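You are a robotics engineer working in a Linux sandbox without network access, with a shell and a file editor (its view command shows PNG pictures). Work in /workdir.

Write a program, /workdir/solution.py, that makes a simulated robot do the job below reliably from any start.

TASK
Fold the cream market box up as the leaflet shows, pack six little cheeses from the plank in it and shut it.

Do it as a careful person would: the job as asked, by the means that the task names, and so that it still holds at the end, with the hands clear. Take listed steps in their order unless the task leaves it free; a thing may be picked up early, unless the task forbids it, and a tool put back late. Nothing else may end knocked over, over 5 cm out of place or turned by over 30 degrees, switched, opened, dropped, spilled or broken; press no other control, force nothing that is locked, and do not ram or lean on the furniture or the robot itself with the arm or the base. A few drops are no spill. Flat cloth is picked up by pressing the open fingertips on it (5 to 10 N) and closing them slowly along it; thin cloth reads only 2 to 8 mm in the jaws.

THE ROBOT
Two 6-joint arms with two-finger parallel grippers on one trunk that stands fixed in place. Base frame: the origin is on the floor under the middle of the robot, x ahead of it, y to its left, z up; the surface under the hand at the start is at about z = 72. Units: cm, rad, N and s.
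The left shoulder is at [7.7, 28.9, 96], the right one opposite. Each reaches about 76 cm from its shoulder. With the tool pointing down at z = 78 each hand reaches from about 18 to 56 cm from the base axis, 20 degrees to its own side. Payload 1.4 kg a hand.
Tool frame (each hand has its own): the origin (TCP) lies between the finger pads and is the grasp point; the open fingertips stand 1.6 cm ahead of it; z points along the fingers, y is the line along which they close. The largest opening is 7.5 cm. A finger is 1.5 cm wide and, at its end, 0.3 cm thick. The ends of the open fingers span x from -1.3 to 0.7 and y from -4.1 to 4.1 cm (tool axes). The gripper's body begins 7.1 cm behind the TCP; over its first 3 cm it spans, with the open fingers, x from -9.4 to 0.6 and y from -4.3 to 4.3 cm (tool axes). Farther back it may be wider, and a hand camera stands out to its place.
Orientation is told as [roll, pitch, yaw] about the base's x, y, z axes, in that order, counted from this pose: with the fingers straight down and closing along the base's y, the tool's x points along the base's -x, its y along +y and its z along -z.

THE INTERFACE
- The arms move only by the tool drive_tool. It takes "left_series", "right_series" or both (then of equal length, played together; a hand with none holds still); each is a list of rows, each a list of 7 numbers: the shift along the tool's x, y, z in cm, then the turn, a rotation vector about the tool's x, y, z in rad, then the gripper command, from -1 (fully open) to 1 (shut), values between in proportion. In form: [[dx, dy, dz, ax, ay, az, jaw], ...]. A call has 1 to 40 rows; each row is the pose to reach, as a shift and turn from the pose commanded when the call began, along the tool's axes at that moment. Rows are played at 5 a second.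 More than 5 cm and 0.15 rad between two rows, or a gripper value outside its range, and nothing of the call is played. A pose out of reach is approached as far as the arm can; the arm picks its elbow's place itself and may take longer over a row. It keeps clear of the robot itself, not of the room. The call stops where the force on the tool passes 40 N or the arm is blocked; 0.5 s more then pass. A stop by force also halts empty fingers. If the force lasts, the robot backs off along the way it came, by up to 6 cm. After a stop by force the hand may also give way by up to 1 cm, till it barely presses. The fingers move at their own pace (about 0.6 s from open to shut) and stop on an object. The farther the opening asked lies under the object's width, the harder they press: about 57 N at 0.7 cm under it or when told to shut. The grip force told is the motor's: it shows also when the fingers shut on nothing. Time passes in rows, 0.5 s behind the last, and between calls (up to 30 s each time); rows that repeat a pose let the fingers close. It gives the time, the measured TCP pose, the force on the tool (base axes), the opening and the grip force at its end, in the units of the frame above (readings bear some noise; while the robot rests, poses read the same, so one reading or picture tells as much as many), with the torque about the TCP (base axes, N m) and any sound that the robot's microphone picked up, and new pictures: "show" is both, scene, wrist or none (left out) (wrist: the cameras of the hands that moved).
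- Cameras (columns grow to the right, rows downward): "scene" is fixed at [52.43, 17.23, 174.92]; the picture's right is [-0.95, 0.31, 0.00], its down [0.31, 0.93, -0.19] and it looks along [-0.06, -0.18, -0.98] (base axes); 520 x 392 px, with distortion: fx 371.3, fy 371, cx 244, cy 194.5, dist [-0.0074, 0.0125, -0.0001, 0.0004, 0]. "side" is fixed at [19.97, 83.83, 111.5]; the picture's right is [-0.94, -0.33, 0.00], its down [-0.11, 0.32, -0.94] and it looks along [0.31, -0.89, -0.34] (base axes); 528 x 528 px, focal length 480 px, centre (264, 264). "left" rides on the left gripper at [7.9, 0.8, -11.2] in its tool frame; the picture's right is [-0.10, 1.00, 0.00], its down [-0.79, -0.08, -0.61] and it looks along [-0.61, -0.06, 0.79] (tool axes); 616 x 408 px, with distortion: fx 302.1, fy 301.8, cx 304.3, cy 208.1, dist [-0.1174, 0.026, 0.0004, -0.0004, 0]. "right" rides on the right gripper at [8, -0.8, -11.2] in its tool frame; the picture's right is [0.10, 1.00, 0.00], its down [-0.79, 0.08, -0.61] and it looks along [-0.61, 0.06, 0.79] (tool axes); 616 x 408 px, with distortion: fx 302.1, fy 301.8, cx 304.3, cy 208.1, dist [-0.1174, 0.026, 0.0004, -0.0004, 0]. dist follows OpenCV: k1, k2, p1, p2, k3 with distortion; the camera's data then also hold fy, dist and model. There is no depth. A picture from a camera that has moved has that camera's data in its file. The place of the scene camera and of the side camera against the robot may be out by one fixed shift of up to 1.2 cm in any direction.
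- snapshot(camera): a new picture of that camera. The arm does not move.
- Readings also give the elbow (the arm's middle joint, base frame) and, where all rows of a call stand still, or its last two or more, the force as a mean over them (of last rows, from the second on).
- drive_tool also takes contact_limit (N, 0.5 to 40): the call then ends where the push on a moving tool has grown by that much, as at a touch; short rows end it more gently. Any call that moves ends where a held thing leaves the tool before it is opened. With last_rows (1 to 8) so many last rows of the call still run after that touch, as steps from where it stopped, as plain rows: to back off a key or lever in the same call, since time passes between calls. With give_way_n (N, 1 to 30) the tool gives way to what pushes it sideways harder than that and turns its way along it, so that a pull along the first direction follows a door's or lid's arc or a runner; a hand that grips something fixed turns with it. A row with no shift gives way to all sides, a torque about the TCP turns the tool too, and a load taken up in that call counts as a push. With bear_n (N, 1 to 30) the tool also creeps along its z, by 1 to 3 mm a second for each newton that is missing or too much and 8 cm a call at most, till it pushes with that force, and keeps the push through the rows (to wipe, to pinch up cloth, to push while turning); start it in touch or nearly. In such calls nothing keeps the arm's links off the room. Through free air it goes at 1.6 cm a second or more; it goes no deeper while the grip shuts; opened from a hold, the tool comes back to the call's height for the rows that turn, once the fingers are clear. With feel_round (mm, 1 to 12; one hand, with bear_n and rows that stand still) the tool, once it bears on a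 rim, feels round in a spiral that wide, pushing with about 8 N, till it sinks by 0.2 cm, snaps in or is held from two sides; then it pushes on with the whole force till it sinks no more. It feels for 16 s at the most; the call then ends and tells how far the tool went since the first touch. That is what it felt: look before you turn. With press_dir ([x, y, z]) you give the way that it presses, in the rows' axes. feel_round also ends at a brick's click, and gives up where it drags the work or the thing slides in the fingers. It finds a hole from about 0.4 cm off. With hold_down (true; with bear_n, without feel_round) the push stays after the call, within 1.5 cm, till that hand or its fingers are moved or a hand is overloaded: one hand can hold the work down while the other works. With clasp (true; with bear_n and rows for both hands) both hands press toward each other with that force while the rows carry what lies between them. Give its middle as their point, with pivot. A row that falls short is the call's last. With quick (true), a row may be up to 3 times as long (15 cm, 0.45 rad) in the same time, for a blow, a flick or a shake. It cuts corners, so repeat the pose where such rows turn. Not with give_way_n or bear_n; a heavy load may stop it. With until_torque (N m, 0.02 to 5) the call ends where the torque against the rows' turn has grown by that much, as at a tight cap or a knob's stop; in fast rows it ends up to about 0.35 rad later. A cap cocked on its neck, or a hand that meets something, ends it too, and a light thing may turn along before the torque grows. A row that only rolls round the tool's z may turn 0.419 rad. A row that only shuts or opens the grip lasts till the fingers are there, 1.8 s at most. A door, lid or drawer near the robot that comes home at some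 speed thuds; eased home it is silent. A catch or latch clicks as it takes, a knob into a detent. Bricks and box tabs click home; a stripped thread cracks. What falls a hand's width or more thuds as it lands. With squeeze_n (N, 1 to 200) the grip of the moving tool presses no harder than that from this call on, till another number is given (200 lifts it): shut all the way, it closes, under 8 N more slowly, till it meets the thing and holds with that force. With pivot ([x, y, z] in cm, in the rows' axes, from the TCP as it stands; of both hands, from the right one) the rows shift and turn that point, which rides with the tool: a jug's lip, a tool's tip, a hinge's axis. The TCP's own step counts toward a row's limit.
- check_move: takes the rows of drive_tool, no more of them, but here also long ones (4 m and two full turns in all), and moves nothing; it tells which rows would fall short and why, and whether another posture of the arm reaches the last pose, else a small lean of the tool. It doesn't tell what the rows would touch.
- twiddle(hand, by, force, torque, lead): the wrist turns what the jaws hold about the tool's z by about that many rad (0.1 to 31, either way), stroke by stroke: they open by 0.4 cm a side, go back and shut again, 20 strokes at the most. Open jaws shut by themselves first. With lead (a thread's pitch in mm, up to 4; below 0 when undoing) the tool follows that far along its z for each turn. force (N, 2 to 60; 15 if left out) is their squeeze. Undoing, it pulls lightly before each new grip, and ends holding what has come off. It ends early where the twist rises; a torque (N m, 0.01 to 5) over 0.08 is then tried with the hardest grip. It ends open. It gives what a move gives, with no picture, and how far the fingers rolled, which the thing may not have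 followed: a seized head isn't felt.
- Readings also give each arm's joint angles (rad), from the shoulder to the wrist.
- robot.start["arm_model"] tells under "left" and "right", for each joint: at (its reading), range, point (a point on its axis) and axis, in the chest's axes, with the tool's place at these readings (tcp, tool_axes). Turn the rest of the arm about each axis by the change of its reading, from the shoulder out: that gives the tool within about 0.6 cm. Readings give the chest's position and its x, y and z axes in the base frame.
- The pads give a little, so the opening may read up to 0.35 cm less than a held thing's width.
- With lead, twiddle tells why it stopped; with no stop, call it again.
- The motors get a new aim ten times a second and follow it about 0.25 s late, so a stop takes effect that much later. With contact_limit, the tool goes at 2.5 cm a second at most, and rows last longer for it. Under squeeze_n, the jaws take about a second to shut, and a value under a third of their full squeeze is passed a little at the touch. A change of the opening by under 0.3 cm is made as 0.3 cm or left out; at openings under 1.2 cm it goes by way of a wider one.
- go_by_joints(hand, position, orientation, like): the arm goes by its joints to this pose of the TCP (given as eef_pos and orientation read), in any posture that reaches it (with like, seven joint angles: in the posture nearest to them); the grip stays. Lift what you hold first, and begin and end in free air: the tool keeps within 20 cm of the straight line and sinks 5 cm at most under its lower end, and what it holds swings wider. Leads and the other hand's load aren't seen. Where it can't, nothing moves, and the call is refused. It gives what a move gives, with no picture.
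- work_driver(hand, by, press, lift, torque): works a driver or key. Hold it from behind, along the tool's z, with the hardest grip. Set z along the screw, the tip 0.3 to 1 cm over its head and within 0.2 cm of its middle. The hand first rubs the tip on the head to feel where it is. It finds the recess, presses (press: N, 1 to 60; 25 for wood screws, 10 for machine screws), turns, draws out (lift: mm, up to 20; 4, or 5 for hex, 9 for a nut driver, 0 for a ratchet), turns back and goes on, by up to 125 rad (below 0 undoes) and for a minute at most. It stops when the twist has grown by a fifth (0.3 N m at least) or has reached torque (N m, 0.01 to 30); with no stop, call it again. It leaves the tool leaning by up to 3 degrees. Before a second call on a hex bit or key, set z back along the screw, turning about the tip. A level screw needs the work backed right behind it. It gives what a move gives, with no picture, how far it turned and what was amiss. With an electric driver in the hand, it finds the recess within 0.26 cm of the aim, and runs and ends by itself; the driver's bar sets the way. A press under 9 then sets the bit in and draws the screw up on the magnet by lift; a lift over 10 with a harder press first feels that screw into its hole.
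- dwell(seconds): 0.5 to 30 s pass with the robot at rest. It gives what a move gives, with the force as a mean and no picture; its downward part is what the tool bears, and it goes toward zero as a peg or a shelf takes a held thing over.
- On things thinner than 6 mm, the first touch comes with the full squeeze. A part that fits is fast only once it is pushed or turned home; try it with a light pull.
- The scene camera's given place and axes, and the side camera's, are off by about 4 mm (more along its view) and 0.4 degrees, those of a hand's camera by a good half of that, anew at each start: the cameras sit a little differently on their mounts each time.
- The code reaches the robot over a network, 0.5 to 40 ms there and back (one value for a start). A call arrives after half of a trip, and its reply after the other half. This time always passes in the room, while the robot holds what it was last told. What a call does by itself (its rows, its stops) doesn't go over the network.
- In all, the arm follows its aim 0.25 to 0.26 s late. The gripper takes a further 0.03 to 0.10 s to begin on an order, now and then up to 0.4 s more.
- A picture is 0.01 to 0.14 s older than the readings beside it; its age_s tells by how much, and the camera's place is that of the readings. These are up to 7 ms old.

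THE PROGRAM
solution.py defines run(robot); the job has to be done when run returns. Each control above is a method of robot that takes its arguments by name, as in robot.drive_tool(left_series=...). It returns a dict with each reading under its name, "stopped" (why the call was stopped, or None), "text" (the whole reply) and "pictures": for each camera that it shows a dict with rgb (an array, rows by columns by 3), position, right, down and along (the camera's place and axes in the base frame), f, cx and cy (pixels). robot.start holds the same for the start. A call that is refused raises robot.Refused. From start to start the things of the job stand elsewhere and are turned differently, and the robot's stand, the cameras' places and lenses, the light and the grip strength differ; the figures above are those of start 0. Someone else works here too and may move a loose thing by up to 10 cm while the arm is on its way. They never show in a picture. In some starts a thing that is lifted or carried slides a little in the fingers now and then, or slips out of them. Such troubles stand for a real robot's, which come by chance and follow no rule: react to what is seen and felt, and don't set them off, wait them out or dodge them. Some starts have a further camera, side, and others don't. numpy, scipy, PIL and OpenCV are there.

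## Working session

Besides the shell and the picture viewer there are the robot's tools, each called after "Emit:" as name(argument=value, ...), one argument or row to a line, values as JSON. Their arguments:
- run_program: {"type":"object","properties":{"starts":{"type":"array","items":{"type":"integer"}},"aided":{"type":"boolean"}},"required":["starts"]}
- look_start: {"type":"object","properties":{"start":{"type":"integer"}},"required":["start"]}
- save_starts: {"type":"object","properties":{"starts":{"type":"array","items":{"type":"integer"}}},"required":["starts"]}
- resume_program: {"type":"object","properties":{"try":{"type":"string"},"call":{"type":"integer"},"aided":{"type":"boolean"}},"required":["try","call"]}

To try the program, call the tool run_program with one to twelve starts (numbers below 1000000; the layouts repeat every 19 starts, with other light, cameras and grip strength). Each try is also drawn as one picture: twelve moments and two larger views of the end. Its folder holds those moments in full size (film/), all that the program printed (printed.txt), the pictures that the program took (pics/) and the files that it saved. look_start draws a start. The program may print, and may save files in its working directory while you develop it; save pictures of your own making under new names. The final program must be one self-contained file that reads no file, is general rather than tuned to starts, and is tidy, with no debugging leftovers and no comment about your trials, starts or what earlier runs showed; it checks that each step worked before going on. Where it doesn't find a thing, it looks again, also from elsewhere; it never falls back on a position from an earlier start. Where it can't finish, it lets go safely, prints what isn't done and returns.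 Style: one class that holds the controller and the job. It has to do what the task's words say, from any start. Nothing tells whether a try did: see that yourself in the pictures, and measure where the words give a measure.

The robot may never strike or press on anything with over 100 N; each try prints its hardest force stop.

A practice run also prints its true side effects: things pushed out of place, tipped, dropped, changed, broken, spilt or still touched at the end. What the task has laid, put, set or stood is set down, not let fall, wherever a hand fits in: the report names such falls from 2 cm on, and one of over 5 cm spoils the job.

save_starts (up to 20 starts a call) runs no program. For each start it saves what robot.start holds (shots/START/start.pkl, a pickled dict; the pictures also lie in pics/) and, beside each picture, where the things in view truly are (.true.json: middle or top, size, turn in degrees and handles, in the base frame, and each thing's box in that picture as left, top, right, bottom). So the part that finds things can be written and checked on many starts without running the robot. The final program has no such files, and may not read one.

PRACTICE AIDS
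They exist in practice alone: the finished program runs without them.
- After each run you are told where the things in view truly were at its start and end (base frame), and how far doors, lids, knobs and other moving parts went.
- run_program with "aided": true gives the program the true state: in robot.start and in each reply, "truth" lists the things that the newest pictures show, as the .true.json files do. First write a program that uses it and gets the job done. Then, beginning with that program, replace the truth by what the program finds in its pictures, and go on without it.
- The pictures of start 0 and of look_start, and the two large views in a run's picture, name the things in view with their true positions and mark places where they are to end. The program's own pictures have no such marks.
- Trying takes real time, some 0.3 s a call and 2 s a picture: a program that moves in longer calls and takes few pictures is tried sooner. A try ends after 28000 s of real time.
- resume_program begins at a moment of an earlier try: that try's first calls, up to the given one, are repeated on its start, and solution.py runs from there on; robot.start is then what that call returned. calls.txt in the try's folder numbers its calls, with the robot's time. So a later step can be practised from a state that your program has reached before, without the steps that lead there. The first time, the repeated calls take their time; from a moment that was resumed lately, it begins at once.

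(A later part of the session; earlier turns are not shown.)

Emit:
run_program(
  starts=[100,101,102,103,104,105,106,107,108,109],
)

```text
start 100: the program ran to its end; ended at 753 s after 375 calls; force stops 0; side effects: none; picture: runs/081_start100/film.png
truly, at the start (base frame, cm): cream market box middle [45.1, 16.6, 72.1], turned -91.0 degrees; little cheese middle [33.8, -8.9, 74.2], turned -62.0 degrees; cream market box inside top [45.3, 16.6, 72.3], turned -91.0 degrees; little cheese middle [33.5, -17.3, 74.2], turned -7.0 degrees; little cheese middle [49.8, -18.1, 74.2], turned 63.0 degrees; little cheese middle [42.0, -9.3, 74.2], turned -164.0 degrees; little cheese middle [50.2, -9.7, 74.2], turned -59.0 degrees; little cheese middle [41.6, -17.7, 74.2], turned 117.0 degrees; cream market box right front ear middle [35.2, 4.6, 72.1], turned to -0.0 degrees (shut 90.0, open 0.0); cream market box wall top middle [32.7, 16.8, 72.1], turned to 0.0 degrees (shut 90.0, open 0.0); cream market box inner wall middle [30.0, 16.8, 72.1], turned to 0.0 degrees (shut 90.0, open 0.0); cream market box front wall middle [35.5, 16.7, 72.1], turned to -0.0 degrees (shut 90.0, open 0.0); plank middle [41.8, -13.5, 72.5], turned -93.0 degrees; cream market box right side middle [44.9, 4.4, 72.1], turned to 0.0 degrees (shut 90.0, open 0.0); cream market box left front ear middle [35.6, 28.8, 72.1], turned to -0.0 degrees (shut 90.0, open 0.0); cream market box right back ear middle [54.5, 4.3, 72.1], turned to 0.0 degrees (shut 90.0, open 0.0)
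truly, at the end (base frame, cm): cream market box middle [41.1, 7.4, 72.1], turned -67.0 degrees; little cheese middle [42.3, 14.1, 73.5], turned -24.0 degrees; cream market box inside top [41.3, 7.5, 72.3], turned -67.0 degrees; little cheese middle [44.4, 8.9, 73.5], turned -118.0 degrees; little cheese middle [46.3, 3.9, 73.5], turned -11.0 degrees; little cheese middle [36.6, 12.0, 73.5], turned 43.0 degrees; little cheese middle [38.5, 6.8, 73.5], turned 165.0 degrees; little cheese middle [40.5, 1.4, 73.5], turned 123.0 degrees; plank middle [41.8, -13.5, 72.5], turned -93.0 degrees; cream market box right front ear middle [37.4, -1.4, 74.6], turned to 89.6 degrees (shut 90.0, open 0.0); cream market box wall top middle [34.8, 4.8, 77.1], turned to 84.8 degrees (shut 90.0, open 0.0); cream market box right side middle [44.9, -1.5, 74.6], turned to 89.7 degrees (shut 90.0, open 0.0); cream market box right lid wing middle [45.1, -0.8, 75.1], turned to 91.8 degrees (shut 90.0, open 0.0); cream market box front wall middle [34.5, 4.7, 74.6], turned to 89.4 degrees (shut 90.0, open 0.0); cream market box inner wall middle [35.2, 4.9, 74.7], turned to 94.3 degrees (shut 90.0, open 0.0); cream market box lid flap middle [35.6, 5.1, 74.9], turned to 86.4 degrees (shut 90.0, open 0.0)
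truly, parts that move: cream market box right front ear turns from 90 (shut) to 0 (open) degrees: -0 at the start, -8.4 to 138.9 on the way, 89.6 at the end; cream market box wall top turns from 90 (shut) to 0 (open) degrees: 0 at the start, 0 to 97.6 on the way, 84.8 at the end; cream market box inner wall turns from 90 (shut) to 0 (open) degrees: 0 at the start, 0 to 110.6 on the way, 94.3 at the end; cream market box front wall turns from 90 (shut) to 0 (open) degrees: -0 at the start, -0 to 90.6 on the way, 89.4 at the end; cream market box right side turns from 90 (shut) to 0 (open) degrees: 0 at the start, 0 to 140.2 on the way, 89.7 at the end; cream market box left front ear turns from 90 (shut) to 0 (open) degrees: -0 at the start, -9.8 to 138.3 on the way, 89.6 at the end; cream market box right back ear turns from 90 (shut) to 0 (open) degrees: 0 at the start, -8.7 to 139 on the way, 82.3 at the end; cream market box left side turns from 90 (shut) to 0 (open) degrees: -0 at the start, -0 to 141 on the way, 89.7 at the end
The box is folded, packed and shut.

start 101: the program ran to its end; ended at 732 s after 368 calls; force stops 0; side effects: none; picture: runs/081_start101/film.png
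truly, at the start (base frame, cm): cream market box middle [46.2, 13.8, 72.1], turned -83.0 degrees; little cheese middle [46.6, -9.3, 74.2], turned -166.0 degrees; cream market box inside top [46.3, 13.8, 72.3], turned -83.0 degrees; little cheese middle [54.1, -18.3, 74.2], turned 62.0 degrees; little cheese middle [46.0, -17.7, 74.2], turned 115.0 degrees; little cheese middle [54.8, -9.9, 74.2], turned -60.0 degrees; little cheese middle [38.4, -8.7, 74.2], turned -63.0 degrees; little cheese middle [37.8, -17.1, 74.2], turned -9.0 degrees; cream market box inner wall middle [31.1, 11.9, 72.1], turned to 0.0 degrees (shut 90.0, open 0.0); cream market box wall top middle [33.9, 12.2, 72.1], turned to 0.0 degrees (shut 90.0, open 0.0); cream market box right front ear middle [38.0, 0.6, 72.1], turned to -0.0 degrees (shut 90.0, open 0.0); cream market box front wall middle [36.6, 12.6, 72.1], turned to -0.0 degrees (shut 90.0, open 0.0); plank middle [46.3, -13.5, 72.5], turned -94.0 degrees; cream market box right side middle [47.7, 1.8, 72.1], turned to 0.0 degrees (shut 90.0, open 0.0); cream market box left front ear middle [35.0, 24.6, 72.1], turned to -0.0 degrees (shut 90.0, open 0.0); cream market box left side middle [44.6, 25.8, 72.1], turned to -0.0 degrees (shut 90.0, open 0.0)
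truly, at the end (base frame, cm): cream market box middle [40.6, 7.7, 72.1], turned -67.0 degrees; little cheese middle [41.7, 14.1, 73.5], turned -20.0 degrees; cream market box inside top [40.8, 7.7, 72.3], turned -67.0 degrees; little cheese middle [43.8, 9.2, 73.5], turned -117.0 degrees; little cheese middle [45.6, 4.1, 73.5], turned 42.0 degrees; little cheese middle [36.0, 12.0, 73.5], turned -7.0 degrees; little cheese middle [38.1, 6.8, 73.5], turned 174.0 degrees; little cheese middle [40.1, 1.4, 73.5], turned 124.0 degrees; cream market box right front ear middle [37.0, -1.2, 74.6], turned to 89.6 degrees (shut 90.0, open 0.0); plank middle [46.3, -13.5, 72.5], turned -94.0 degrees; cream market box wall top middle [34.3, 5.0, 77.1], turned to 83.4 degrees (shut 90.0, open 0.0); cream market box right side middle [44.4, -1.2, 74.6], turned to 89.6 degrees (shut 90.0, open 0.0); cream market box right lid wing middle [44.6, -0.6, 75.2], turned to 91.4 degrees (shut 90.0, open 0.0); cream market box front wall middle [34.0, 4.8, 74.6], turned to 89.4 degrees (shut 90.0, open 0.0); cream market box inner wall middle [34.7, 5.1, 74.7], turned to 95.7 degrees (shut 90.0, open 0.0); cream market box lid flap middle [35.1, 5.3, 75.0], turned to 86.8 degrees (shut 90.0, open 0.0)
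truly, parts that move: cream market box inner wall turns from 90 (shut) to 0 (open) degrees: 0 at the start, 0 to 107.8 on the way, 95.7 at the end; cream market box wall top turns from 90 (shut) to 0 (open) degrees: 0 at the start, 0 to 97.4 on the way, 83.4 at the end; cream market box right front ear turns from 90 (shut) to 0 (open) degrees: -0 at the start, -8.6 to 138.7 on the way, 89.6 at the end; cream market box front wall turns from 90 (shut) to 0 (open) degrees: -0 at the start, -0 to 90.6 on the way, 89.4 at the end; cream market box right side turns from 90 (shut) to 0 (open) degrees: 0 at the start, 0 to 140.3 on the way, 89.6 at the end; cream market box left front ear turns from 90 (shut) to 0 (open) degrees: -0 at the start, -9.2 to 138.6 on the way, 89.6 at the end; cream market box left side turns from 90 (shut) to 0 (open) degrees: -0 at the start, -0 to 140.6 on the way, 89.6 at the end; cream market box left back ear turns from 90 (shut) to 0 (open) degrees: 0 at the start, -9.4 to 141.2 on the way, 83.1 at the end
The box is folded, packed and shut.

start 102: the program ran to its end; ended at 725 s after 368 calls; force stops 0; side effects: none; picture: runs/081_start102/film.png
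truly, at the start (base frame, cm): cream market box middle [41.6, 15.3, 72.1], turned -66.0 degrees; little cheese middle [53.2, -9.3, 74.2], turned -56.0 degrees; cream market box inside top [41.8, 15.4, 72.3], turned -66.0 degrees; little cheese middle [36.8, -9.3, 74.2], turned -59.0 degrees; little cheese middle [53.2, -17.7, 74.2], turned 66.0 degrees; little cheese middle [45.0, -17.7, 74.2], turned 120.0 degrees; little cheese middle [45.0, -9.3, 74.2], turned -162.0 degrees; little cheese middle [36.8, -17.7, 74.2], turned -5.0 degrees; cream market box front wall middle [32.8, 11.4, 72.1], turned to -0.0 degrees (shut 90.0, open 0.0); cream market box wall top middle [30.2, 10.3, 72.1], turned to 0.0 degrees (shut 90.0, open 0.0); cream market box inner wall middle [27.7, 9.2, 72.1], turned to 0.0 degrees (shut 90.0, open 0.0); cream market box right front ear middle [37.5, 0.3, 72.1], turned to -0.0 degrees (shut 90.0, open 0.0); cream market box left front ear middle [27.8, 22.5, 72.1], turned to -0.0 degrees (shut 90.0, open 0.0); cream market box right side middle [46.5, 4.2, 72.1], turned to 0.0 degrees (shut 90.0, open 0.0); cream market box left side middle [36.7, 26.4, 72.1], turned to -0.0 degrees (shut 90.0, open 0.0); cream market box back wall middle [50.4, 19.2, 72.1], turned to -0.0 degrees (shut 90.0, open 0.0)
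truly, at the end (base frame, cm): cream market box middle [40.3, 8.0, 72.1], turned -66.0 degrees; little cheese middle [41.2, 14.7, 73.5], turned -16.0 degrees; cream market box inside top [40.4, 8.1, 72.3], turned -66.0 degrees; little cheese middle [43.7, 9.3, 73.5], turned -111.0 degrees; little cheese middle [45.5, 4.5, 73.5], turned -7.0 degrees; little cheese middle [35.6, 12.3, 73.5], turned 51.0 degrees; little cheese middle [37.8, 7.4, 73.5], turned -177.0 degrees; little cheese middle [40.2, 1.6, 73.5], turned 129.0 degrees; cream market box right front ear middle [36.9, -0.9, 74.6], turned to 89.6 degrees (shut 90.0, open 0.0); plank middle [45.0, -13.5, 72.5], turned -90.0 degrees; cream market box wall top middle [34.1, 5.2, 77.1], turned to 83.7 degrees (shut 90.0, open 0.0); cream market box right side middle [44.3, -0.8, 74.6], turned to 89.6 degrees (shut 90.0, open 0.0); cream market box right lid wing middle [44.5, -0.1, 75.1], turned to 91.8 degrees (shut 90.0, open 0.0); cream market box front wall middle [33.8, 5.1, 74.6], turned to 89.4 degrees (shut 90.0, open 0.0); cream market box inner wall middle [34.4, 5.4, 74.7], turned to 95.4 degrees (shut 90.0, open 0.0); cream market box lid flap middle [34.8, 5.5, 74.9], turned to 86.6 degrees (shut 90.0, open 0.0)
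truly, parts that move: cream market box front wall turns from 90 (shut) to 0 (open) degrees: -0 at the start, -0 to 90.6 on the way, 89.4 at the end; cream market box wall top turns from 90 (shut) to 0 (open) degrees: 0 at the start, 0 to 96.9 on the way, 83.7 at the end; cream market box inner wall turns from 90 (shut) to 0 (open) degrees: 0 at the start, 0 to 109.6 on the way, 95.4 at the end; cream market box right front ear turns from 90 (shut) to 0 (open) degrees: -0 at the start, -8 to 138.6 on the way, 89.6 at the end; cream market box left front ear turns from 90 (shut) to 0 (open) degrees: -0 at the start, -9 to 139.4 on the way, 89.6 at the end; cream market box right side turns from 90 (shut) to 0 (open) degrees: 0 at the start, 0 to 140 on the way, 89.6 at the end; cream market box left side turns from 90 (shut) to 0 (open) degrees: -0 at the start, -0 to 140.5 on the way, 89.6 at the end; cream market box back wall turns from 90 (shut) to 0 (open) degrees: -0 at the start, -0 to 90.6 on the way, 87.4 at the end
The box is folded, packed and shut.

start 103: the program ran to its end; ended at 729 s after 368 calls; force stops 0; side effects: none; picture: runs/081_start103/film.png
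truly, at the start (base frame, cm): cream market box middle [43.4, 14.0, 72.1], turned -87.0 degrees; little cheese middle [45.0, -17.7, 74.2], turned 120.0 degrees; cream market box inside top [43.6, 14.0, 72.3], turned -87.0 degrees; little cheese middle [45.0, -9.3, 74.2], turned -162.0 degrees; little cheese middle [36.8, -9.3, 74.2], turned -59.0 degrees; little cheese middle [36.8, -17.7, 74.2], turned -5.0 degrees; little cheese middle [53.2, -17.7, 74.2], turned 66.0 degrees; little cheese middle [53.2, -9.3, 74.2], turned -56.0 degrees; cream market box front wall middle [33.8, 13.5, 72.1], turned to -0.0 degrees (shut 90.0, open 0.0); cream market box wall top middle [31.0, 13.3, 72.1], turned to 0.0 degrees (shut 90.0, open 0.0); cream market box right front ear middle [34.4, 1.4, 72.1], turned to -0.0 degrees (shut 90.0, open 0.0); cream market box inner wall middle [28.3, 13.2, 72.1], turned to 0.0 degrees (shut 90.0, open 0.0); plank middle [45.0, -13.5, 72.5], turned -90.0 degrees; cream market box right side middle [44.1, 1.9, 72.1], turned to 0.0 degrees (shut 90.0, open 0.0); cream market box left front ear middle [33.0, 25.5, 72.1], turned to -0.0 degrees (shut 90.0, open 0.0); cream market box left side middle [42.7, 26.1, 72.1], turned to -0.0 degrees (shut 90.0, open 0.0)
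truly, at the end (base frame, cm): cream market box middle [40.6, 6.8, 72.1], turned -70.0 degrees; little cheese middle [42.0, 13.4, 73.5], turned -19.0 degrees; cream market box inside top [40.7, 6.9, 72.3], turned -70.0 degrees; little cheese middle [43.8, 8.0, 73.5], turned -115.0 degrees; little cheese middle [45.6, 3.0, 73.5], turned -8.0 degrees; little cheese middle [36.1, 11.7, 73.5], turned 47.0 degrees; little cheese middle [37.9, 6.1, 73.5], turned 176.0 degrees; little cheese middle [39.8, 0.8, 73.5], turned 127.0 degrees; cream market box right front ear middle [36.5, -1.9, 74.6], turned to 89.6 degrees (shut 90.0, open 0.0); plank middle [45.0, -13.5, 72.5], turned -90.0 degrees; cream market box wall top middle [34.2, 4.4, 77.1], turned to 85.0 degrees (shut 90.0, open 0.0); cream market box right side middle [44.0, -2.2, 74.6], turned to 89.6 degrees (shut 90.0, open 0.0); cream market box right lid wing middle [44.2, -1.6, 75.2], turned to 91.8 degrees (shut 90.0, open 0.0); cream market box front wall middle [33.9, 4.3, 74.6], turned to 89.4 degrees (shut 90.0, open 0.0); cream market box left lid wing middle [37.8, 15.5, 75.2], turned to 92.1 degrees (shut 90.0, open 0.0); cream market box left side middle [37.2, 15.9, 74.6], turned to 89.5 degrees (shut 90.0, open 0.0)
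truly, parts that move: cream market box front wall turns from 90 (shut) to 0 (open) degrees: -0 at the start, -0 to 90.6 on the way, 89.4 at the end; cream market box wall top turns from 90 (shut) to 0 (open) degrees: 0 at the start, 0 to 97.3 on the way, 85 at the end; cream market box right front ear turns from 90 (shut) to 0 (open) degrees: -0 at the start, -8.7 to 138 on the way, 89.6 at the end; cream market box inner wall turns from 90 (shut) to 0 (open) degrees: 0 at the start, 0 to 106.7 on the way, 94.2 at the end; cream market box right side turns from 90 (shut) to 0 (open) degrees: 0 at the start, 0 to 140.4 on the way, 89.6 at the end; cream market box left front ear turns from 90 (shut) to 0 (open) degrees: -0 at the start, -9.4 to 138.8 on the way, 89.6 at the end; cream market box left side turns from 90 (shut) to 0 (open) degrees: -0 at the start, -0 to 140.7 on the way, 89.5 at the end; cream market box left back ear turns from 90 (shut) to 0 (open) degrees: 0 at the start, -9.6 to 140.5 on the way, 82.8 at the end
The box is folded, packed and shut.

start 104: the program ran to its end; ended at 768 s after 390 calls; force stops 0; side effects: none; picture: runs/081_start104/film.png
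truly, at the start (base frame, cm): cream market box middle [43.1, 13.3, 72.1], turned -83.0 degrees; little cheese middle [45.0, -9.3, 74.2], turned -162.0 degrees; cream market box inside top [43.3, 13.4, 72.3], turned -83.0 degrees; little cheese middle [45.0, -17.7, 74.2], turned 120.0 degrees; little cheese middle [53.2, -17.7, 74.2], turned 66.0 degrees; little cheese middle [36.8, -17.7, 74.2], turned -5.0 degrees; little cheese middle [36.8, -9.3, 74.2], turned -59.0 degrees; little cheese middle [53.2, -9.3, 74.2], turned -56.0 degrees; cream market box front wall middle [33.6, 12.2, 72.1], turned to -0.0 degrees (shut 90.0, open 0.0); cream market box wall top middle [30.8, 11.8, 72.1], turned to 0.0 degrees (shut 90.0, open 0.0); cream market box inner wall middle [28.1, 11.5, 72.1], turned to 0.0 degrees (shut 90.0, open 0.0); cream market box left front ear middle [32.0, 24.2, 72.1], turned to -0.0 degrees (shut 90.0, open 0.0); cream market box right front ear middle [34.9, 0.1, 72.1], turned to -0.0 degrees (shut 90.0, open 0.0); cream market box left side middle [41.6, 25.4, 72.1], turned to -0.0 degrees (shut 90.0, open 0.0); plank middle [45.0, -13.5, 72.5], turned -90.0 degrees; cream market box right side middle [44.6, 1.3, 72.1], turned to 0.0 degrees (shut 90.0, open 0.0)
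truly, at the end (base frame, cm): cream market box middle [41.4, 6.6, 72.1], turned -70.0 degrees; little cheese middle [42.8, 13.1, 73.5], turned -18.0 degrees; cream market box inside top [41.6, 6.6, 72.3], turned -70.0 degrees; little cheese middle [44.6, 7.9, 73.5], turned -115.0 degrees; little cheese middle [46.4, 2.8, 73.5], turned -7.0 degrees; little cheese middle [36.8, 11.4, 73.5], turned 48.0 degrees; little cheese middle [38.8, 6.0, 73.5], turned -179.0 degrees; little cheese middle [40.7, 0.6, 73.5], turned 127.0 degrees; cream market box right front ear middle [37.3, -2.1, 74.6], turned to 89.6 degrees (shut 90.0, open 0.0); plank middle [45.0, -13.6, 72.5], turned -90.0 degrees; cream market box wall top middle [35.0, 4.2, 77.1], turned to 84.1 degrees (shut 90.0, open 0.0); cream market box right side middle [44.7, -2.5, 74.6], turned to 89.7 degrees (shut 90.0, open 0.0); cream market box left side middle [38.1, 15.7, 74.6], turned to 89.7 degrees (shut 90.0, open 0.0); cream market box left lid wing middle [38.7, 15.3, 75.0], turned to 91.7 degrees (shut 90.0, open 0.0); cream market box right lid wing middle [45.0, -1.9, 75.0], turned to 91.5 degrees (shut 90.0, open 0.0); cream market box front wall middle [34.6, 4.1, 74.6], turned to 89.4 degrees (shut 90.0, open 0.0)
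truly, parts that move: cream market box front wall turns from 90 (shut) to 0 (open) degrees: -0 at the start, -0 to 90.6 on the way, 89.4 at the end; cream market box wall top turns from 90 (shut) to 0 (open) degrees: 0 at the start, 0 to 96.2 on the way, 84.1 at the end; cream market box inner wall turns from 90 (shut) to 0 (open) degrees: 0 at the start, 0 to 106.1 on the way, 95 at the end; cream market box left front ear turns from 90 (shut) to 0 (open) degrees: -0 at the start, -9.6 to 138.4 on the way, 89.6 at the end; cream market box right front ear turns from 90 (shut) to 0 (open) degrees: -0 at the start, -9.4 to 137.5 on the way, 89.6 at the end; cream market box left side turns from 90 (shut) to 0 (open) degrees: -0 at the start, -0 to 140.8 on the way, 89.7 at the end; cream market box right side turns from 90 (shut) to 0 (open) degrees: 0 at the start, 0 to 140.7 on the way, 89.7 at the end; cream market box left back ear turns from 90 (shut) to 0 (open) degrees: 0 at the start, -9.8 to 140.3 on the way, 83.2 at the end
The box is folded, packed and shut.

start 105: the program ran to its end; ended at 739 s after 368 calls; force stops 0; side effects: none; picture: runs/081_start105/film.png
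truly, at the start (base frame, cm): cream market box middle [43.0, 12.1, 72.1], turned -76.0 degrees; little cheese middle [42.7, -9.4, 74.2], turned -157.0 degrees; cream market box inside top [43.2, 12.2, 72.3], turned -76.0 degrees; little cheese middle [35.2, -18.4, 74.2], turned -1.0 degrees; little cheese middle [50.9, -8.8, 74.2], turned -52.0 degrees; little cheese middle [51.5, -17.2, 74.2], turned 70.0 degrees; little cheese middle [43.4, -17.8, 74.2], turned 124.0 degrees; little cheese middle [34.6, -10.0, 74.2], turned -55.0 degrees; plank middle [43.1, -13.6, 72.5], turned -86.0 degrees; cream market box wall top middle [31.0, 9.1, 72.1], turned to 0.0 degrees (shut 90.0, open 0.0); cream market box front wall middle [33.7, 9.8, 72.1], turned to -0.0 degrees (shut 90.0, open 0.0); cream market box inner wall middle [28.3, 8.5, 72.1], turned to 0.0 degrees (shut 90.0, open 0.0); cream market box left front ear middle [30.7, 21.5, 72.1], turned to -0.0 degrees (shut 90.0, open 0.0); cream market box right front ear middle [36.5, -2.0, 72.1], turned to -0.0 degrees (shut 90.0, open 0.0); cream market box left side middle [40.1, 23.9, 72.1], turned to -0.0 degrees (shut 90.0, open 0.0); cream market box right side middle [45.9, 0.4, 72.1], turned to 0.0 degrees (shut 90.0, open 0.0)
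truly, at the end (base frame, cm): cream market box middle [40.0, 9.0, 72.1], turned -64.0 degrees; little cheese middle [40.6, 15.9, 73.5], turned -11.0 degrees; cream market box inside top [40.2, 9.1, 72.3], turned -64.0 degrees; little cheese middle [43.1, 10.7, 73.5], turned -108.0 degrees; little cheese middle [45.0, 5.9, 73.5], turned 4.0 degrees; little cheese middle [35.0, 13.4, 73.5], turned 55.0 degrees; little cheese middle [37.3, 8.3, 73.5], turned -176.0 degrees; little cheese middle [39.5, 3.0, 73.5], turned 133.0 degrees; cream market box right front ear middle [36.7, 0.0, 74.6], turned to 89.6 degrees (shut 90.0, open 0.0); plank middle [43.1, -13.6, 72.5], turned -86.0 degrees; cream market box wall top middle [33.8, 6.1, 77.1], turned to 84.4 degrees (shut 90.0, open 0.0); cream market box right side middle [44.2, 0.3, 74.6], turned to 89.6 degrees (shut 90.0, open 0.0); cream market box right lid wing middle [44.3, 1.0, 75.1], turned to 91.8 degrees (shut 90.0, open 0.0); cream market box front wall middle [33.5, 5.9, 74.6], turned to 89.4 degrees (shut 90.0, open 0.0); cream market box inner wall middle [34.2, 6.2, 74.7], turned to 94.7 degrees (shut 90.0, open 0.0); cream market box lid flap middle [34.6, 6.4, 74.8], turned to 86.3 degrees (shut 90.0, open 0.0)
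truly, parts that move: cream market box wall top turns from 90 (shut) to 0 (open) degrees: 0 at the start, 0 to 97.3 on the way, 84.4 at the end; cream market box front wall turns from 90 (shut) to 0 (open) degrees: -0 at the start, -0.1 to 90.6 on the way, 89.4 at the end; cream market box inner wall turns from 90 (shut) to 0 (open) degrees: 0 at the start, 0 to 109.8 on the way, 94.7 at the end; cream market box left front ear turns from 90 (shut) to 0 (open) degrees: -0 at the start, -10.1 to 139.7 on the way, 89.6 at the end; cream market box right front ear turns from 90 (shut) to 0 (open) degrees: -0 at the start, -8.4 to 140 on the way, 89.6 at the end; cream market box left side turns from 90 (shut) to 0 (open) degrees: -0 at the start, -0 to 141 on the way, 89.6 at the end; cream market box right side turns from 90 (shut) to 0 (open) degrees: 0 at the start, 0 to 140.2 on the way, 89.6 at the end; cream market box left back ear turns from 90 (shut) to 0 (open) degrees: 0 at the start, -10.4 to 140.6 on the way, 82.6 at the end
The box is folded, packed and shut.

start 106: the program ran to its end; ended at 749 s after 375 calls; force stops 0; side effects: none; picture: runs/081_start106/film.png
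truly, at the start (base frame, cm): cream market box middle [44.1, 17.1, 72.1], turned -82.0 degrees; little cheese middle [36.8, -17.7, 74.2], turned -5.0 degrees; cream market box inside top [44.3, 17.2, 72.3], turned -82.0 degrees; little cheese middle [45.0, -17.7, 74.2], turned 120.0 degrees; little cheese middle [45.0, -9.3, 74.2], turned -162.0 degrees; little cheese middle [53.2, -9.3, 74.2], turned -56.0 degrees; little cheese middle [36.8, -9.3, 74.2], turned -59.0 degrees; little cheese middle [53.2, -17.7, 74.2], turned 66.0 degrees; cream market box inner wall middle [29.1, 15.1, 72.1], turned to 0.0 degrees (shut 90.0, open 0.0); cream market box wall top middle [31.8, 15.5, 72.1], turned to 0.0 degrees (shut 90.0, open 0.0); cream market box right front ear middle [36.1, 3.8, 72.1], turned to -0.0 degrees (shut 90.0, open 0.0); cream market box front wall middle [34.6, 15.8, 72.1], turned to -0.0 degrees (shut 90.0, open 0.0); plank middle [45.0, -13.5, 72.5], turned -90.0 degrees; cream market box right side middle [45.7, 5.1, 72.1], turned to 0.0 degrees (shut 90.0, open 0.0); cream market box left front ear middle [32.8, 27.8, 72.1], turned to -0.0 degrees (shut 90.0, open 0.0); cream market box left side middle [42.5, 29.1, 72.1], turned to -0.0 degrees (shut 90.0, open 0.0)
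truly, at the end (base frame, cm): cream market box middle [40.8, 7.2, 72.1], turned -68.0 degrees; little cheese middle [42.2, 14.1, 73.5], turned -17.0 degrees; cream market box inside top [41.0, 7.2, 72.3], turned -68.0 degrees; little cheese middle [44.2, 8.6, 73.5], turned -114.0 degrees; little cheese middle [45.9, 3.6, 73.5], turned -10.0 degrees; little cheese middle [36.4, 11.7, 73.5], turned 49.0 degrees; little cheese middle [38.3, 6.4, 73.5], turned 177.0 degrees; little cheese middle [40.1, 1.0, 73.5], turned 129.0 degrees; cream market box right front ear middle [37.0, -1.6, 74.6], turned to 89.6 degrees (shut 90.0, open 0.0); plank middle [45.0, -13.5, 72.5], turned -90.0 degrees; cream market box wall top middle [34.5, 4.6, 77.1], turned to 83.6 degrees (shut 90.0, open 0.0); cream market box right side middle [44.4, -1.8, 74.6], turned to 89.6 degrees (shut 90.0, open 0.0); cream market box right lid wing middle [44.6, -1.2, 75.1], turned to 91.8 degrees (shut 90.0, open 0.0); cream market box front wall middle [34.2, 4.5, 74.6], turned to 89.4 degrees (shut 90.0, open 0.0); cream market box inner wall middle [34.8, 4.8, 74.7], turned to 95.5 degrees (shut 90.0, open 0.0); cream market box lid flap middle [35.3, 4.9, 74.9], turned to 86.6 degrees (shut 90.0, open 0.0)
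truly, parts that move: cream market box inner wall turns from 90 (shut) to 0 (open) degrees: 0 at the start, 0 to 109.4 on the way, 95.5 at the end; cream market box wall top turns from 90 (shut) to 0 (open) degrees: 0 at the start, 0 to 97.3 on the way, 83.6 at the end; cream market box right front ear turns from 90 (shut) to 0 (open) degrees: -0 at the start, -7.8 to 138.3 on the way, 89.6 at the end; cream market box front wall turns from 90 (shut) to 0 (open) degrees: -0 at the start, -0 to 90.6 on the way, 89.4 at the end; cream market box right side turns from 90 (shut) to 0 (open) degrees: 0 at the start, 0 to 139.9 on the way, 89.6 at the end; cream market box left front ear turns from 90 (shut) to 0 (open) degrees: -0 at the start, -9.7 to 137.2 on the way, 89.6 at the end; cream market box left side turns from 90 (shut) to 0 (open) degrees: -0 at the start, -0 to 140.8 on the way, 89.6 at the end; cream market box left back ear turns from 90 (shut) to 0 (open) degrees: 0 at the start, -10 to 141 on the way, 83 at the end
The box is folded, packed and shut.

start 107: the program ran to its end; ended at 740 s after 368 calls; force stops 0; side effects: none; picture: runs/081_start107/film.png
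truly, at the start (base frame, cm): cream market box middle [43.2, 17.0, 72.1], turned -113.0 degrees; little cheese middle [51.8, -19.2, 74.2], turned 55.0 degrees; cream market box inside top [43.4, 16.9, 72.3], turned -113.0 degrees; little cheese middle [35.7, -16.2, 74.2], turned -15.0 degrees; little cheese middle [37.2, -7.9, 74.2], turned -70.0 degrees; little cheese middle [43.7, -17.7, 74.2], turned 109.0 degrees; little cheese middle [53.3, -10.9, 74.2], turned -67.0 degrees; little cheese middle [45.2, -9.4, 74.2], turned -172.0 degrees; cream market box right front ear middle [29.5, 9.7, 72.1], turned to -0.0 degrees (shut 90.0, open 0.0); cream market box right side middle [38.4, 5.8, 72.1], turned to 0.0 degrees (shut 90.0, open 0.0); cream market box front wall middle [34.4, 20.8, 72.1], turned to -0.0 degrees (shut 90.0, open 0.0); cream market box wall top middle [31.8, 21.9, 72.1], turned to 0.0 degrees (shut 90.0, open 0.0); cream market box inner wall middle [29.3, 23.0, 72.1], turned to 0.0 degrees (shut 90.0, open 0.0); cream market box right back ear middle [47.2, 2.1, 72.1], turned to 0.0 degrees (shut 90.0, open 0.0); plank middle [44.5, -13.5, 72.5], turned -100.0 degrees; cream market box back wall middle [52.1, 13.2, 72.1], turned to -0.0 degrees (shut 90.0, open 0.0)
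truly, at the end (base frame, cm): cream market box middle [39.6, 8.3, 72.1], turned -66.0 degrees; little cheese middle [40.5, 15.0, 73.5], turned -28.0 degrees; cream market box inside top [39.8, 8.4, 72.3], turned -66.0 degrees; little cheese middle [42.8, 9.8, 73.5], turned -120.0 degrees; little cheese middle [44.6, 5.1, 73.5], turned 39.0 degrees; little cheese middle [34.9, 12.8, 73.5], turned -13.0 degrees; little cheese middle [37.1, 7.5, 73.5], turned 169.0 degrees; little cheese middle [39.2, 2.0, 73.5], turned 121.0 degrees; cream market box right front ear middle [36.1, -0.6, 74.6], turned to 89.6 degrees (shut 90.0, open 0.0); plank middle [44.5, -13.6, 72.5], turned -100.0 degrees; cream market box wall top middle [33.4, 5.6, 77.1], turned to 83.0 degrees (shut 90.0, open 0.0); cream market box right side middle [43.5, -0.5, 74.6], turned to 89.6 degrees (shut 90.0, open 0.0); cream market box right lid wing middle [43.7, 0.1, 75.1], turned to 91.8 degrees (shut 90.0, open 0.0); cream market box left lid wing middle [36.3, 16.9, 75.1], turned to 92.1 degrees (shut 90.0, open 0.0); cream market box left side middle [35.7, 17.2, 74.6], turned to 89.6 degrees (shut 90.0, open 0.0); cream market box front wall middle [33.0, 5.4, 74.6], turned to 89.5 degrees (shut 90.0, open 0.0)
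truly, parts that move: cream market box right front ear turns from 90 (shut) to 0 (open) degrees: -0 at the start, -8.5 to 139.5 on the way, 89.6 at the end; cream market box right side turns from 90 (shut) to 0 (open) degrees: 0 at the start, 0 to 140.3 on the way, 89.6 at the end; cream market box front wall turns from 90 (shut) to 0 (open) degrees: -0 at the start, -0 to 90.6 on the way, 89.5 at the end; cream market box wall top turns from 90 (shut) to 0 (open) degrees: 0 at the start, 0 to 96.8 on the way, 83 at the end; cream market box inner wall turns from 90 (shut) to 0 (open) degrees: 0 at the start, 0 to 108.5 on the way, 96.1 at the end; cream market box right back ear turns from 90 (shut) to 0 (open) degrees: 0 at the start, -8.8 to 139.3 on the way, 82.7 at the end; cream market box back wall turns from 90 (shut) to 0 (open) degrees: -0 at the start, -1.1 to 90.6 on the way, 87.4 at the end; cream market box left front ear turns from 90 (shut) to 0 (open) degrees: -0 at the start, -9.8 to 138.1 on the way, 89.6 at the end
The box is folded, packed and shut.

start 108: the program ran to its end; ended at 738 s after 375 calls; force stops 0; side effects: none; picture: runs/081_start108/film.png
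truly, at the start (base frame, cm): cream market box middle [41.6, 14.1, 72.1], turned -77.0 degrees; little cheese middle [35.7, -17.6, 74.2], turned -6.0 degrees; cream market box inside top [41.8, 14.2, 72.3], turned -77.0 degrees; little cheese middle [43.9, -17.7, 74.2], turned 118.0 degrees; little cheese middle [44.1, -9.3, 74.2], turned -163.0 degrees; little cheese middle [52.3, -9.5, 74.2], turned -57.0 degrees; little cheese middle [35.9, -9.2, 74.2], turned -60.0 degrees; little cheese middle [52.1, -17.9, 74.2], turned 65.0 degrees; cream market box front wall middle [32.3, 12.0, 72.1], turned to -0.0 degrees (shut 90.0, open 0.0); cream market box wall top middle [29.5, 11.3, 72.1], turned to 0.0 degrees (shut 90.0, open 0.0); cream market box inner wall middle [26.9, 10.7, 72.1], turned to 0.0 degrees (shut 90.0, open 0.0); cream market box right front ear middle [34.9, 0.1, 72.1], turned to -0.0 degrees (shut 90.0, open 0.0); cream market box right side middle [44.4, 2.3, 72.1], turned to 0.0 degrees (shut 90.0, open 0.0); plank middle [44.0, -13.5, 72.5], turned -91.0 degrees; cream market box left front ear middle [29.4, 23.7, 72.1], turned to -0.0 degrees (shut 90.0, open 0.0); cream market box left side middle [38.9, 25.9, 72.1], turned to -0.0 degrees (shut 90.0, open 0.0)
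truly, at the end (base frame, cm): cream market box middle [40.1, 7.4, 72.1], turned -67.0 degrees; little cheese middle [41.0, 14.0, 73.5], turned -19.0 degrees; cream market box inside top [40.2, 7.5, 72.3], turned -67.0 degrees; little cheese middle [43.2, 8.7, 73.5], turned -120.0 degrees; little cheese middle [44.9, 3.8, 73.5], turned -7.0 degrees; little cheese middle [35.3, 12.1, 73.5], turned 48.0 degrees; little cheese middle [37.4, 6.6, 73.5], turned 177.0 degrees; little cheese middle [39.4, 1.3, 73.5], turned 126.0 degrees; cream market box right front ear middle [36.4, -1.4, 74.6], turned to 89.6 degrees (shut 90.0, open 0.0); plank middle [44.0, -13.5, 72.5], turned -91.0 degrees; cream market box wall top middle [33.8, 4.8, 77.1], turned to 83.5 degrees (shut 90.0, open 0.0); cream market box right side middle [43.8, -1.5, 74.6], turned to 89.6 degrees (shut 90.0, open 0.0); cream market box right lid wing middle [44.0, -0.8, 75.1], turned to 91.5 degrees (shut 90.0, open 0.0); cream market box front wall middle [33.4, 4.6, 74.6], turned to 89.4 degrees (shut 90.0, open 0.0); cream market box inner wall middle [34.1, 4.9, 74.7], turned to 95.6 degrees (shut 90.0, open 0.0); cream market box lid flap middle [34.5, 5.1, 74.9], turned to 86.6 degrees (shut 90.0, open 0.0)
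truly, parts that move: cream market box front wall turns from 90 (shut) to 0 (open) degrees: -0 at the start, -0 to 90.6 on the way, 89.4 at the end; cream market box wall top turns from 90 (shut) to 0 (open) degrees: 0 at the start, 0 to 97 on the way, 83.5 at the end; cream market box inner wall turns from 90 (shut) to 0 (open) degrees: 0 at the start, 0 to 109 on the way, 95.6 at the end; cream market box right front ear turns from 90 (shut) to 0 (open) degrees: -0 at the start, -9.2 to 138.8 on the way, 89.6 at the end; cream market box right side turns from 90 (shut) to 0 (open) degrees: 0 at the start, 0 to 140.6 on the way, 89.6 at the end; cream market box left front ear turns from 90 (shut) to 0 (open) degrees: -0 at the start, -10.2 to 138.7 on the way, 89.6 at the end; cream market box left side turns from 90 (shut) to 0 (open) degrees: -0 at the start, -0 to 141 on the way, 89.6 at the end; cream market box left back ear turns from 90 (shut) to 0 (open) degrees: 0 at the start, -10.4 to 140.5 on the way, 82.8 at the end
The box is folded, packed and shut.

start 109: the program ran to its end; ended at 731 s after 368 calls; force stops 0; side effects: none; picture: runs/081_start109/film.png
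truly, at the start (base frame, cm): cream market box middle [45.7, 16.7, 72.1], turned -60.0 degrees; little cheese middle [53.2, -17.7, 74.2], turned 66.0 degrees; cream market box inside top [45.9, 16.8, 72.3], turned -60.0 degrees; little cheese middle [36.8, -17.7, 74.2], turned -5.0 degrees; little cheese middle [45.0, -17.7, 74.2], turned 120.0 degrees; little cheese middle [36.8, -9.3, 74.2], turned -59.0 degrees; little cheese middle [45.0, -9.3, 74.2], turned -162.0 degrees; little cheese middle [53.2, -9.3, 74.2], turned -56.0 degrees; plank middle [45.0, -13.5, 72.5], turned -90.0 degrees; cream market box inner wall middle [32.6, 9.1, 72.1], turned to 0.0 degrees (shut 90.0, open 0.0); cream market box wall top middle [35.0, 10.4, 72.1], turned to 0.0 degrees (shut 90.0, open 0.0); cream market box front wall middle [37.4, 11.8, 72.1], turned to -0.0 degrees (shut 90.0, open 0.0); cream market box left front ear middle [31.2, 22.2, 72.1], turned to -0.0 degrees (shut 90.0, open 0.0); cream market box right front ear middle [43.4, 1.3, 72.1], turned to -0.0 degrees (shut 90.0, open 0.0); cream market box left side middle [39.6, 27.2, 72.1], turned to -0.0 degrees (shut 90.0, open 0.0); cream market box right side middle [51.8, 6.2, 72.1], turned to 0.0 degrees (shut 90.0, open 0.0)
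truly, at the end (base frame, cm): cream market box middle [39.5, 8.5, 72.1], turned -65.0 degrees; little cheese middle [40.5, 15.0, 73.5], turned -16.0 degrees; cream market box inside top [39.7, 8.6, 72.3], turned -65.0 degrees; little cheese middle [42.8, 9.8, 73.5], turned -111.0 degrees; little cheese middle [45.1, 5.1, 73.5], turned 49.0 degrees; little cheese middle [34.9, 12.4, 73.5], turned -2.0 degrees; little cheese middle [37.2, 7.1, 73.5], turned -180.0 degrees; little cheese middle [39.2, 2.0, 73.5], turned 130.0 degrees; cream market box right front ear middle [36.1, -0.5, 74.6], turned to 89.6 degrees (shut 90.0, open 0.0); plank middle [45.0, -13.5, 72.5], turned -90.0 degrees; cream market box wall top middle [33.3, 5.7, 77.1], turned to 86.1 degrees (shut 90.0, open 0.0); cream market box right side middle [43.5, -0.3, 74.6], turned to 89.6 degrees (shut 90.0, open 0.0); cream market box right lid wing middle [43.7, 0.3, 75.2], turned to 90.0 degrees (shut 90.0, open 0.0); cream market box front wall middle [33.0, 5.5, 74.6], turned to 89.4 degrees (shut 90.0, open 0.0); cream market box lid flap middle [34.0, 6.0, 75.0], turned to 86.8 degrees (shut 90.0, open 0.0); cream market box inner wall middle [33.6, 5.8, 74.7], turned to 93.0 degrees (shut 90.0, open 0.0)
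truly, parts that move: cream market box inner wall turns from 90 (shut) to 0 (open) degrees: 0 at the start, 0 to 110.7 on the way, 93 at the end; cream market box wall top turns from 90 (shut) to 0 (open) degrees: 0 at the start, 0 to 97.1 on the way, 86.1 at the end; cream market box front wall turns from 90 (shut) to 0 (open) degrees: -0 at the start, -0 to 90.6 on the way, 89.4 at the end; cream market box left front ear turns from 90 (shut) to 0 (open) degrees: -0 at the start, -10.9 to 139.1 on the way, 89.6 at the end; cream market box right front ear turns from 90 (shut) to 0 (open) degrees: -0 at the start, -8.5 to 138.7 on the way, 89.6 at the end; cream market box left side turns from 90 (shut) to 0 (open) degrees: -0 at the start, -0 to 141.4 on the way, 89.6 at the end; cream market box right side turns from 90 (shut) to 0 (open) degrees: 0 at the start, 0 to 140.2 on the way, 89.6 at the end; cream market box left back ear turns from 90 (shut) to 0 (open) degrees: 0 at the start, -11.2 to 140.9 on the way, 82.6 at the end
The box is folded, packed and shut.
```

View /workdir/runs/081_start104/film.png

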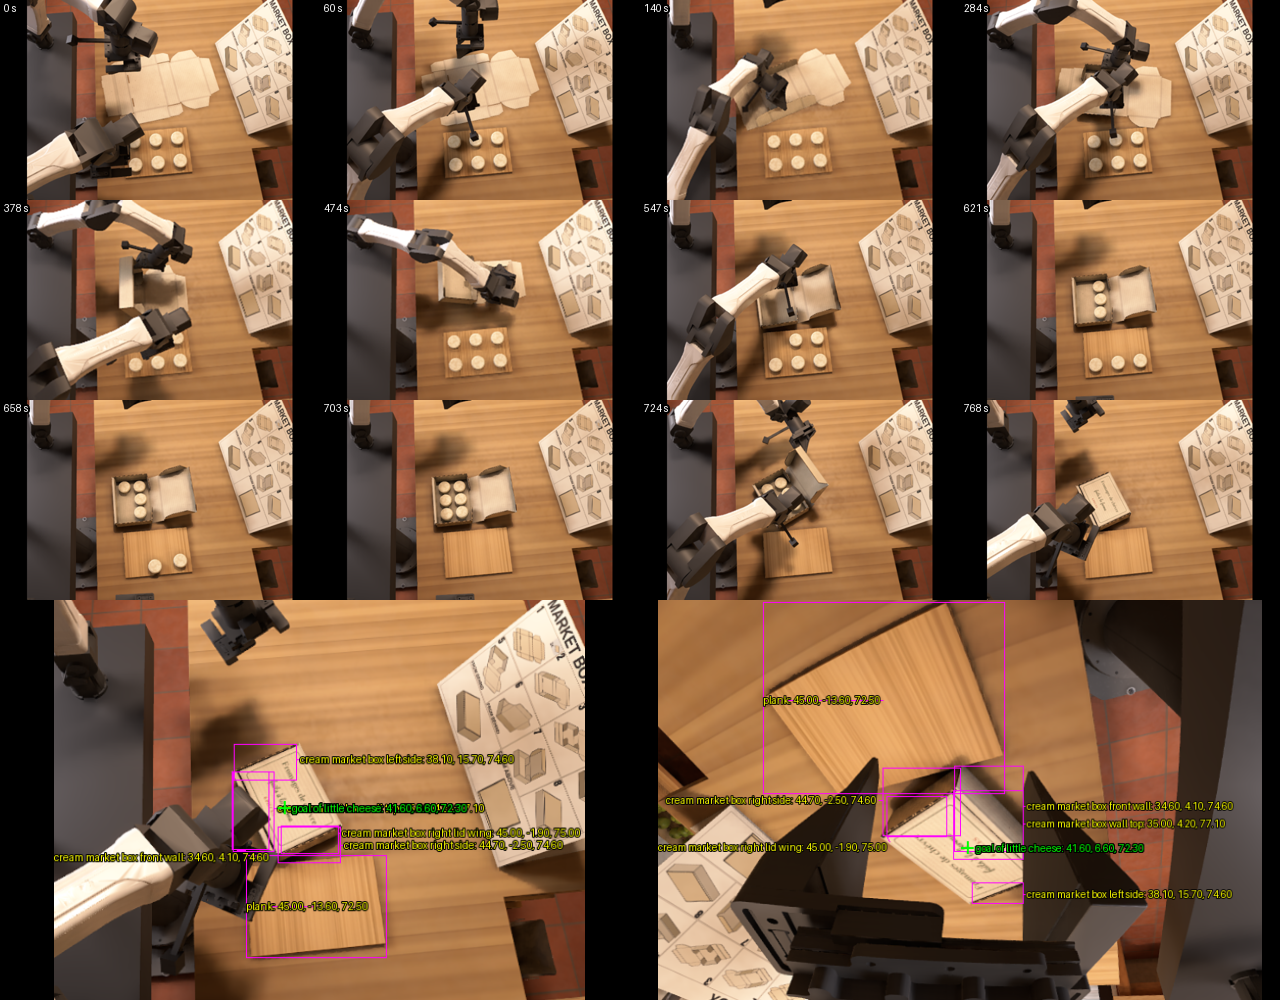

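```bash
cd /workdir && cp solution.py old/final_081.py && mkdir -p old/v81 && cp p_*.py dev.py old/v81/ && ls runs/081_start104 runs/081_start104/film && for d in runs/081_start*; do echo $d $(cat $d/printed.txt | tr '\n' '|') ; grep -ciE "left the tool" $d/calls.txt; done; head -5 runs/081_start104/calls.txt | cut -c1-200
```

```text
runs/081_start104:
calls.txt
film
film.png
pics
printed.txt
solution.py

runs/081_start104/film:
00_0s.png
01_60s.png
02_140s.png
03_284s.png
04_378s.png
05_474s.png
06_547s.png
07_621s.png
08_658s.png
09_703s.png
10_724s.png
11_768s.png
runs/081_start100 The box is folded, packed and shut.|
0
runs/081_start101 The box is folded, packed and shut.|
0
runs/081_start102 The box is folded, packed and shut.|
0
runs/081_start103 The box is folded, packed and shut.|
0
runs/081_start104 The box is folded, packed and shut.|
0
runs/081_start105 The box is folded, packed and shut.|
0
runs/081_start106 The box is folded, packed and shut.|
0
runs/081_start107 The box is folded, packed and shut.|
0
runs/081_start108 The box is folded, packed and shut.|
0
runs/081_start109 The box is folded, packed and shut.|
0
1 3.0 s drive_tool
2 3.0 s snapshot
3 6.4 s drive_tool
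4 6.5 s snapshot
5 6.5 s snapshot
```

```bash
cd /workdir && ls start0/pics pics tmp | head -60; ls runs/081_start104/pics | head; ls runs/081_start104/pics | wc -l
```

```text
pics:

start0/pics:
000_left.json
000_left.png
000_right.json
000_right.png
000_scene.json
000_scene.png
000_side.json
000_side.png

tmp:
L_005_left.png
L_006_left.png
L_007_left.png
L_008_left.png
L_012_left.png
L_013_left.png
L_015_left.png
L_016_left.png
a.py
all_scene.png
b.py
b1.txt
b2.txt
calfit.pkl
calfit.py
calmod.py
calmod2.py
chk.py
dry
ear1.py
fc.py
fr.py
ident.py
lag.py
log.txt
o.png
p2.py
p3.py
p4.py
p5.py
p6.py
p7.py
p_job_old.py
pack.txt
r.py
r1.py
r2.py
refine.py
s.png
s0_left.png
s0_right.png
s0_scene.png
s0_side.png
servo.pkl
servo.py
slips.py
t.png
000_left.json
000_left.png
000_right.json
000_right.png
000_scene.json
000_scene.png
000_side.json
000_side.png
002_scene.json
002_scene.png
294
```

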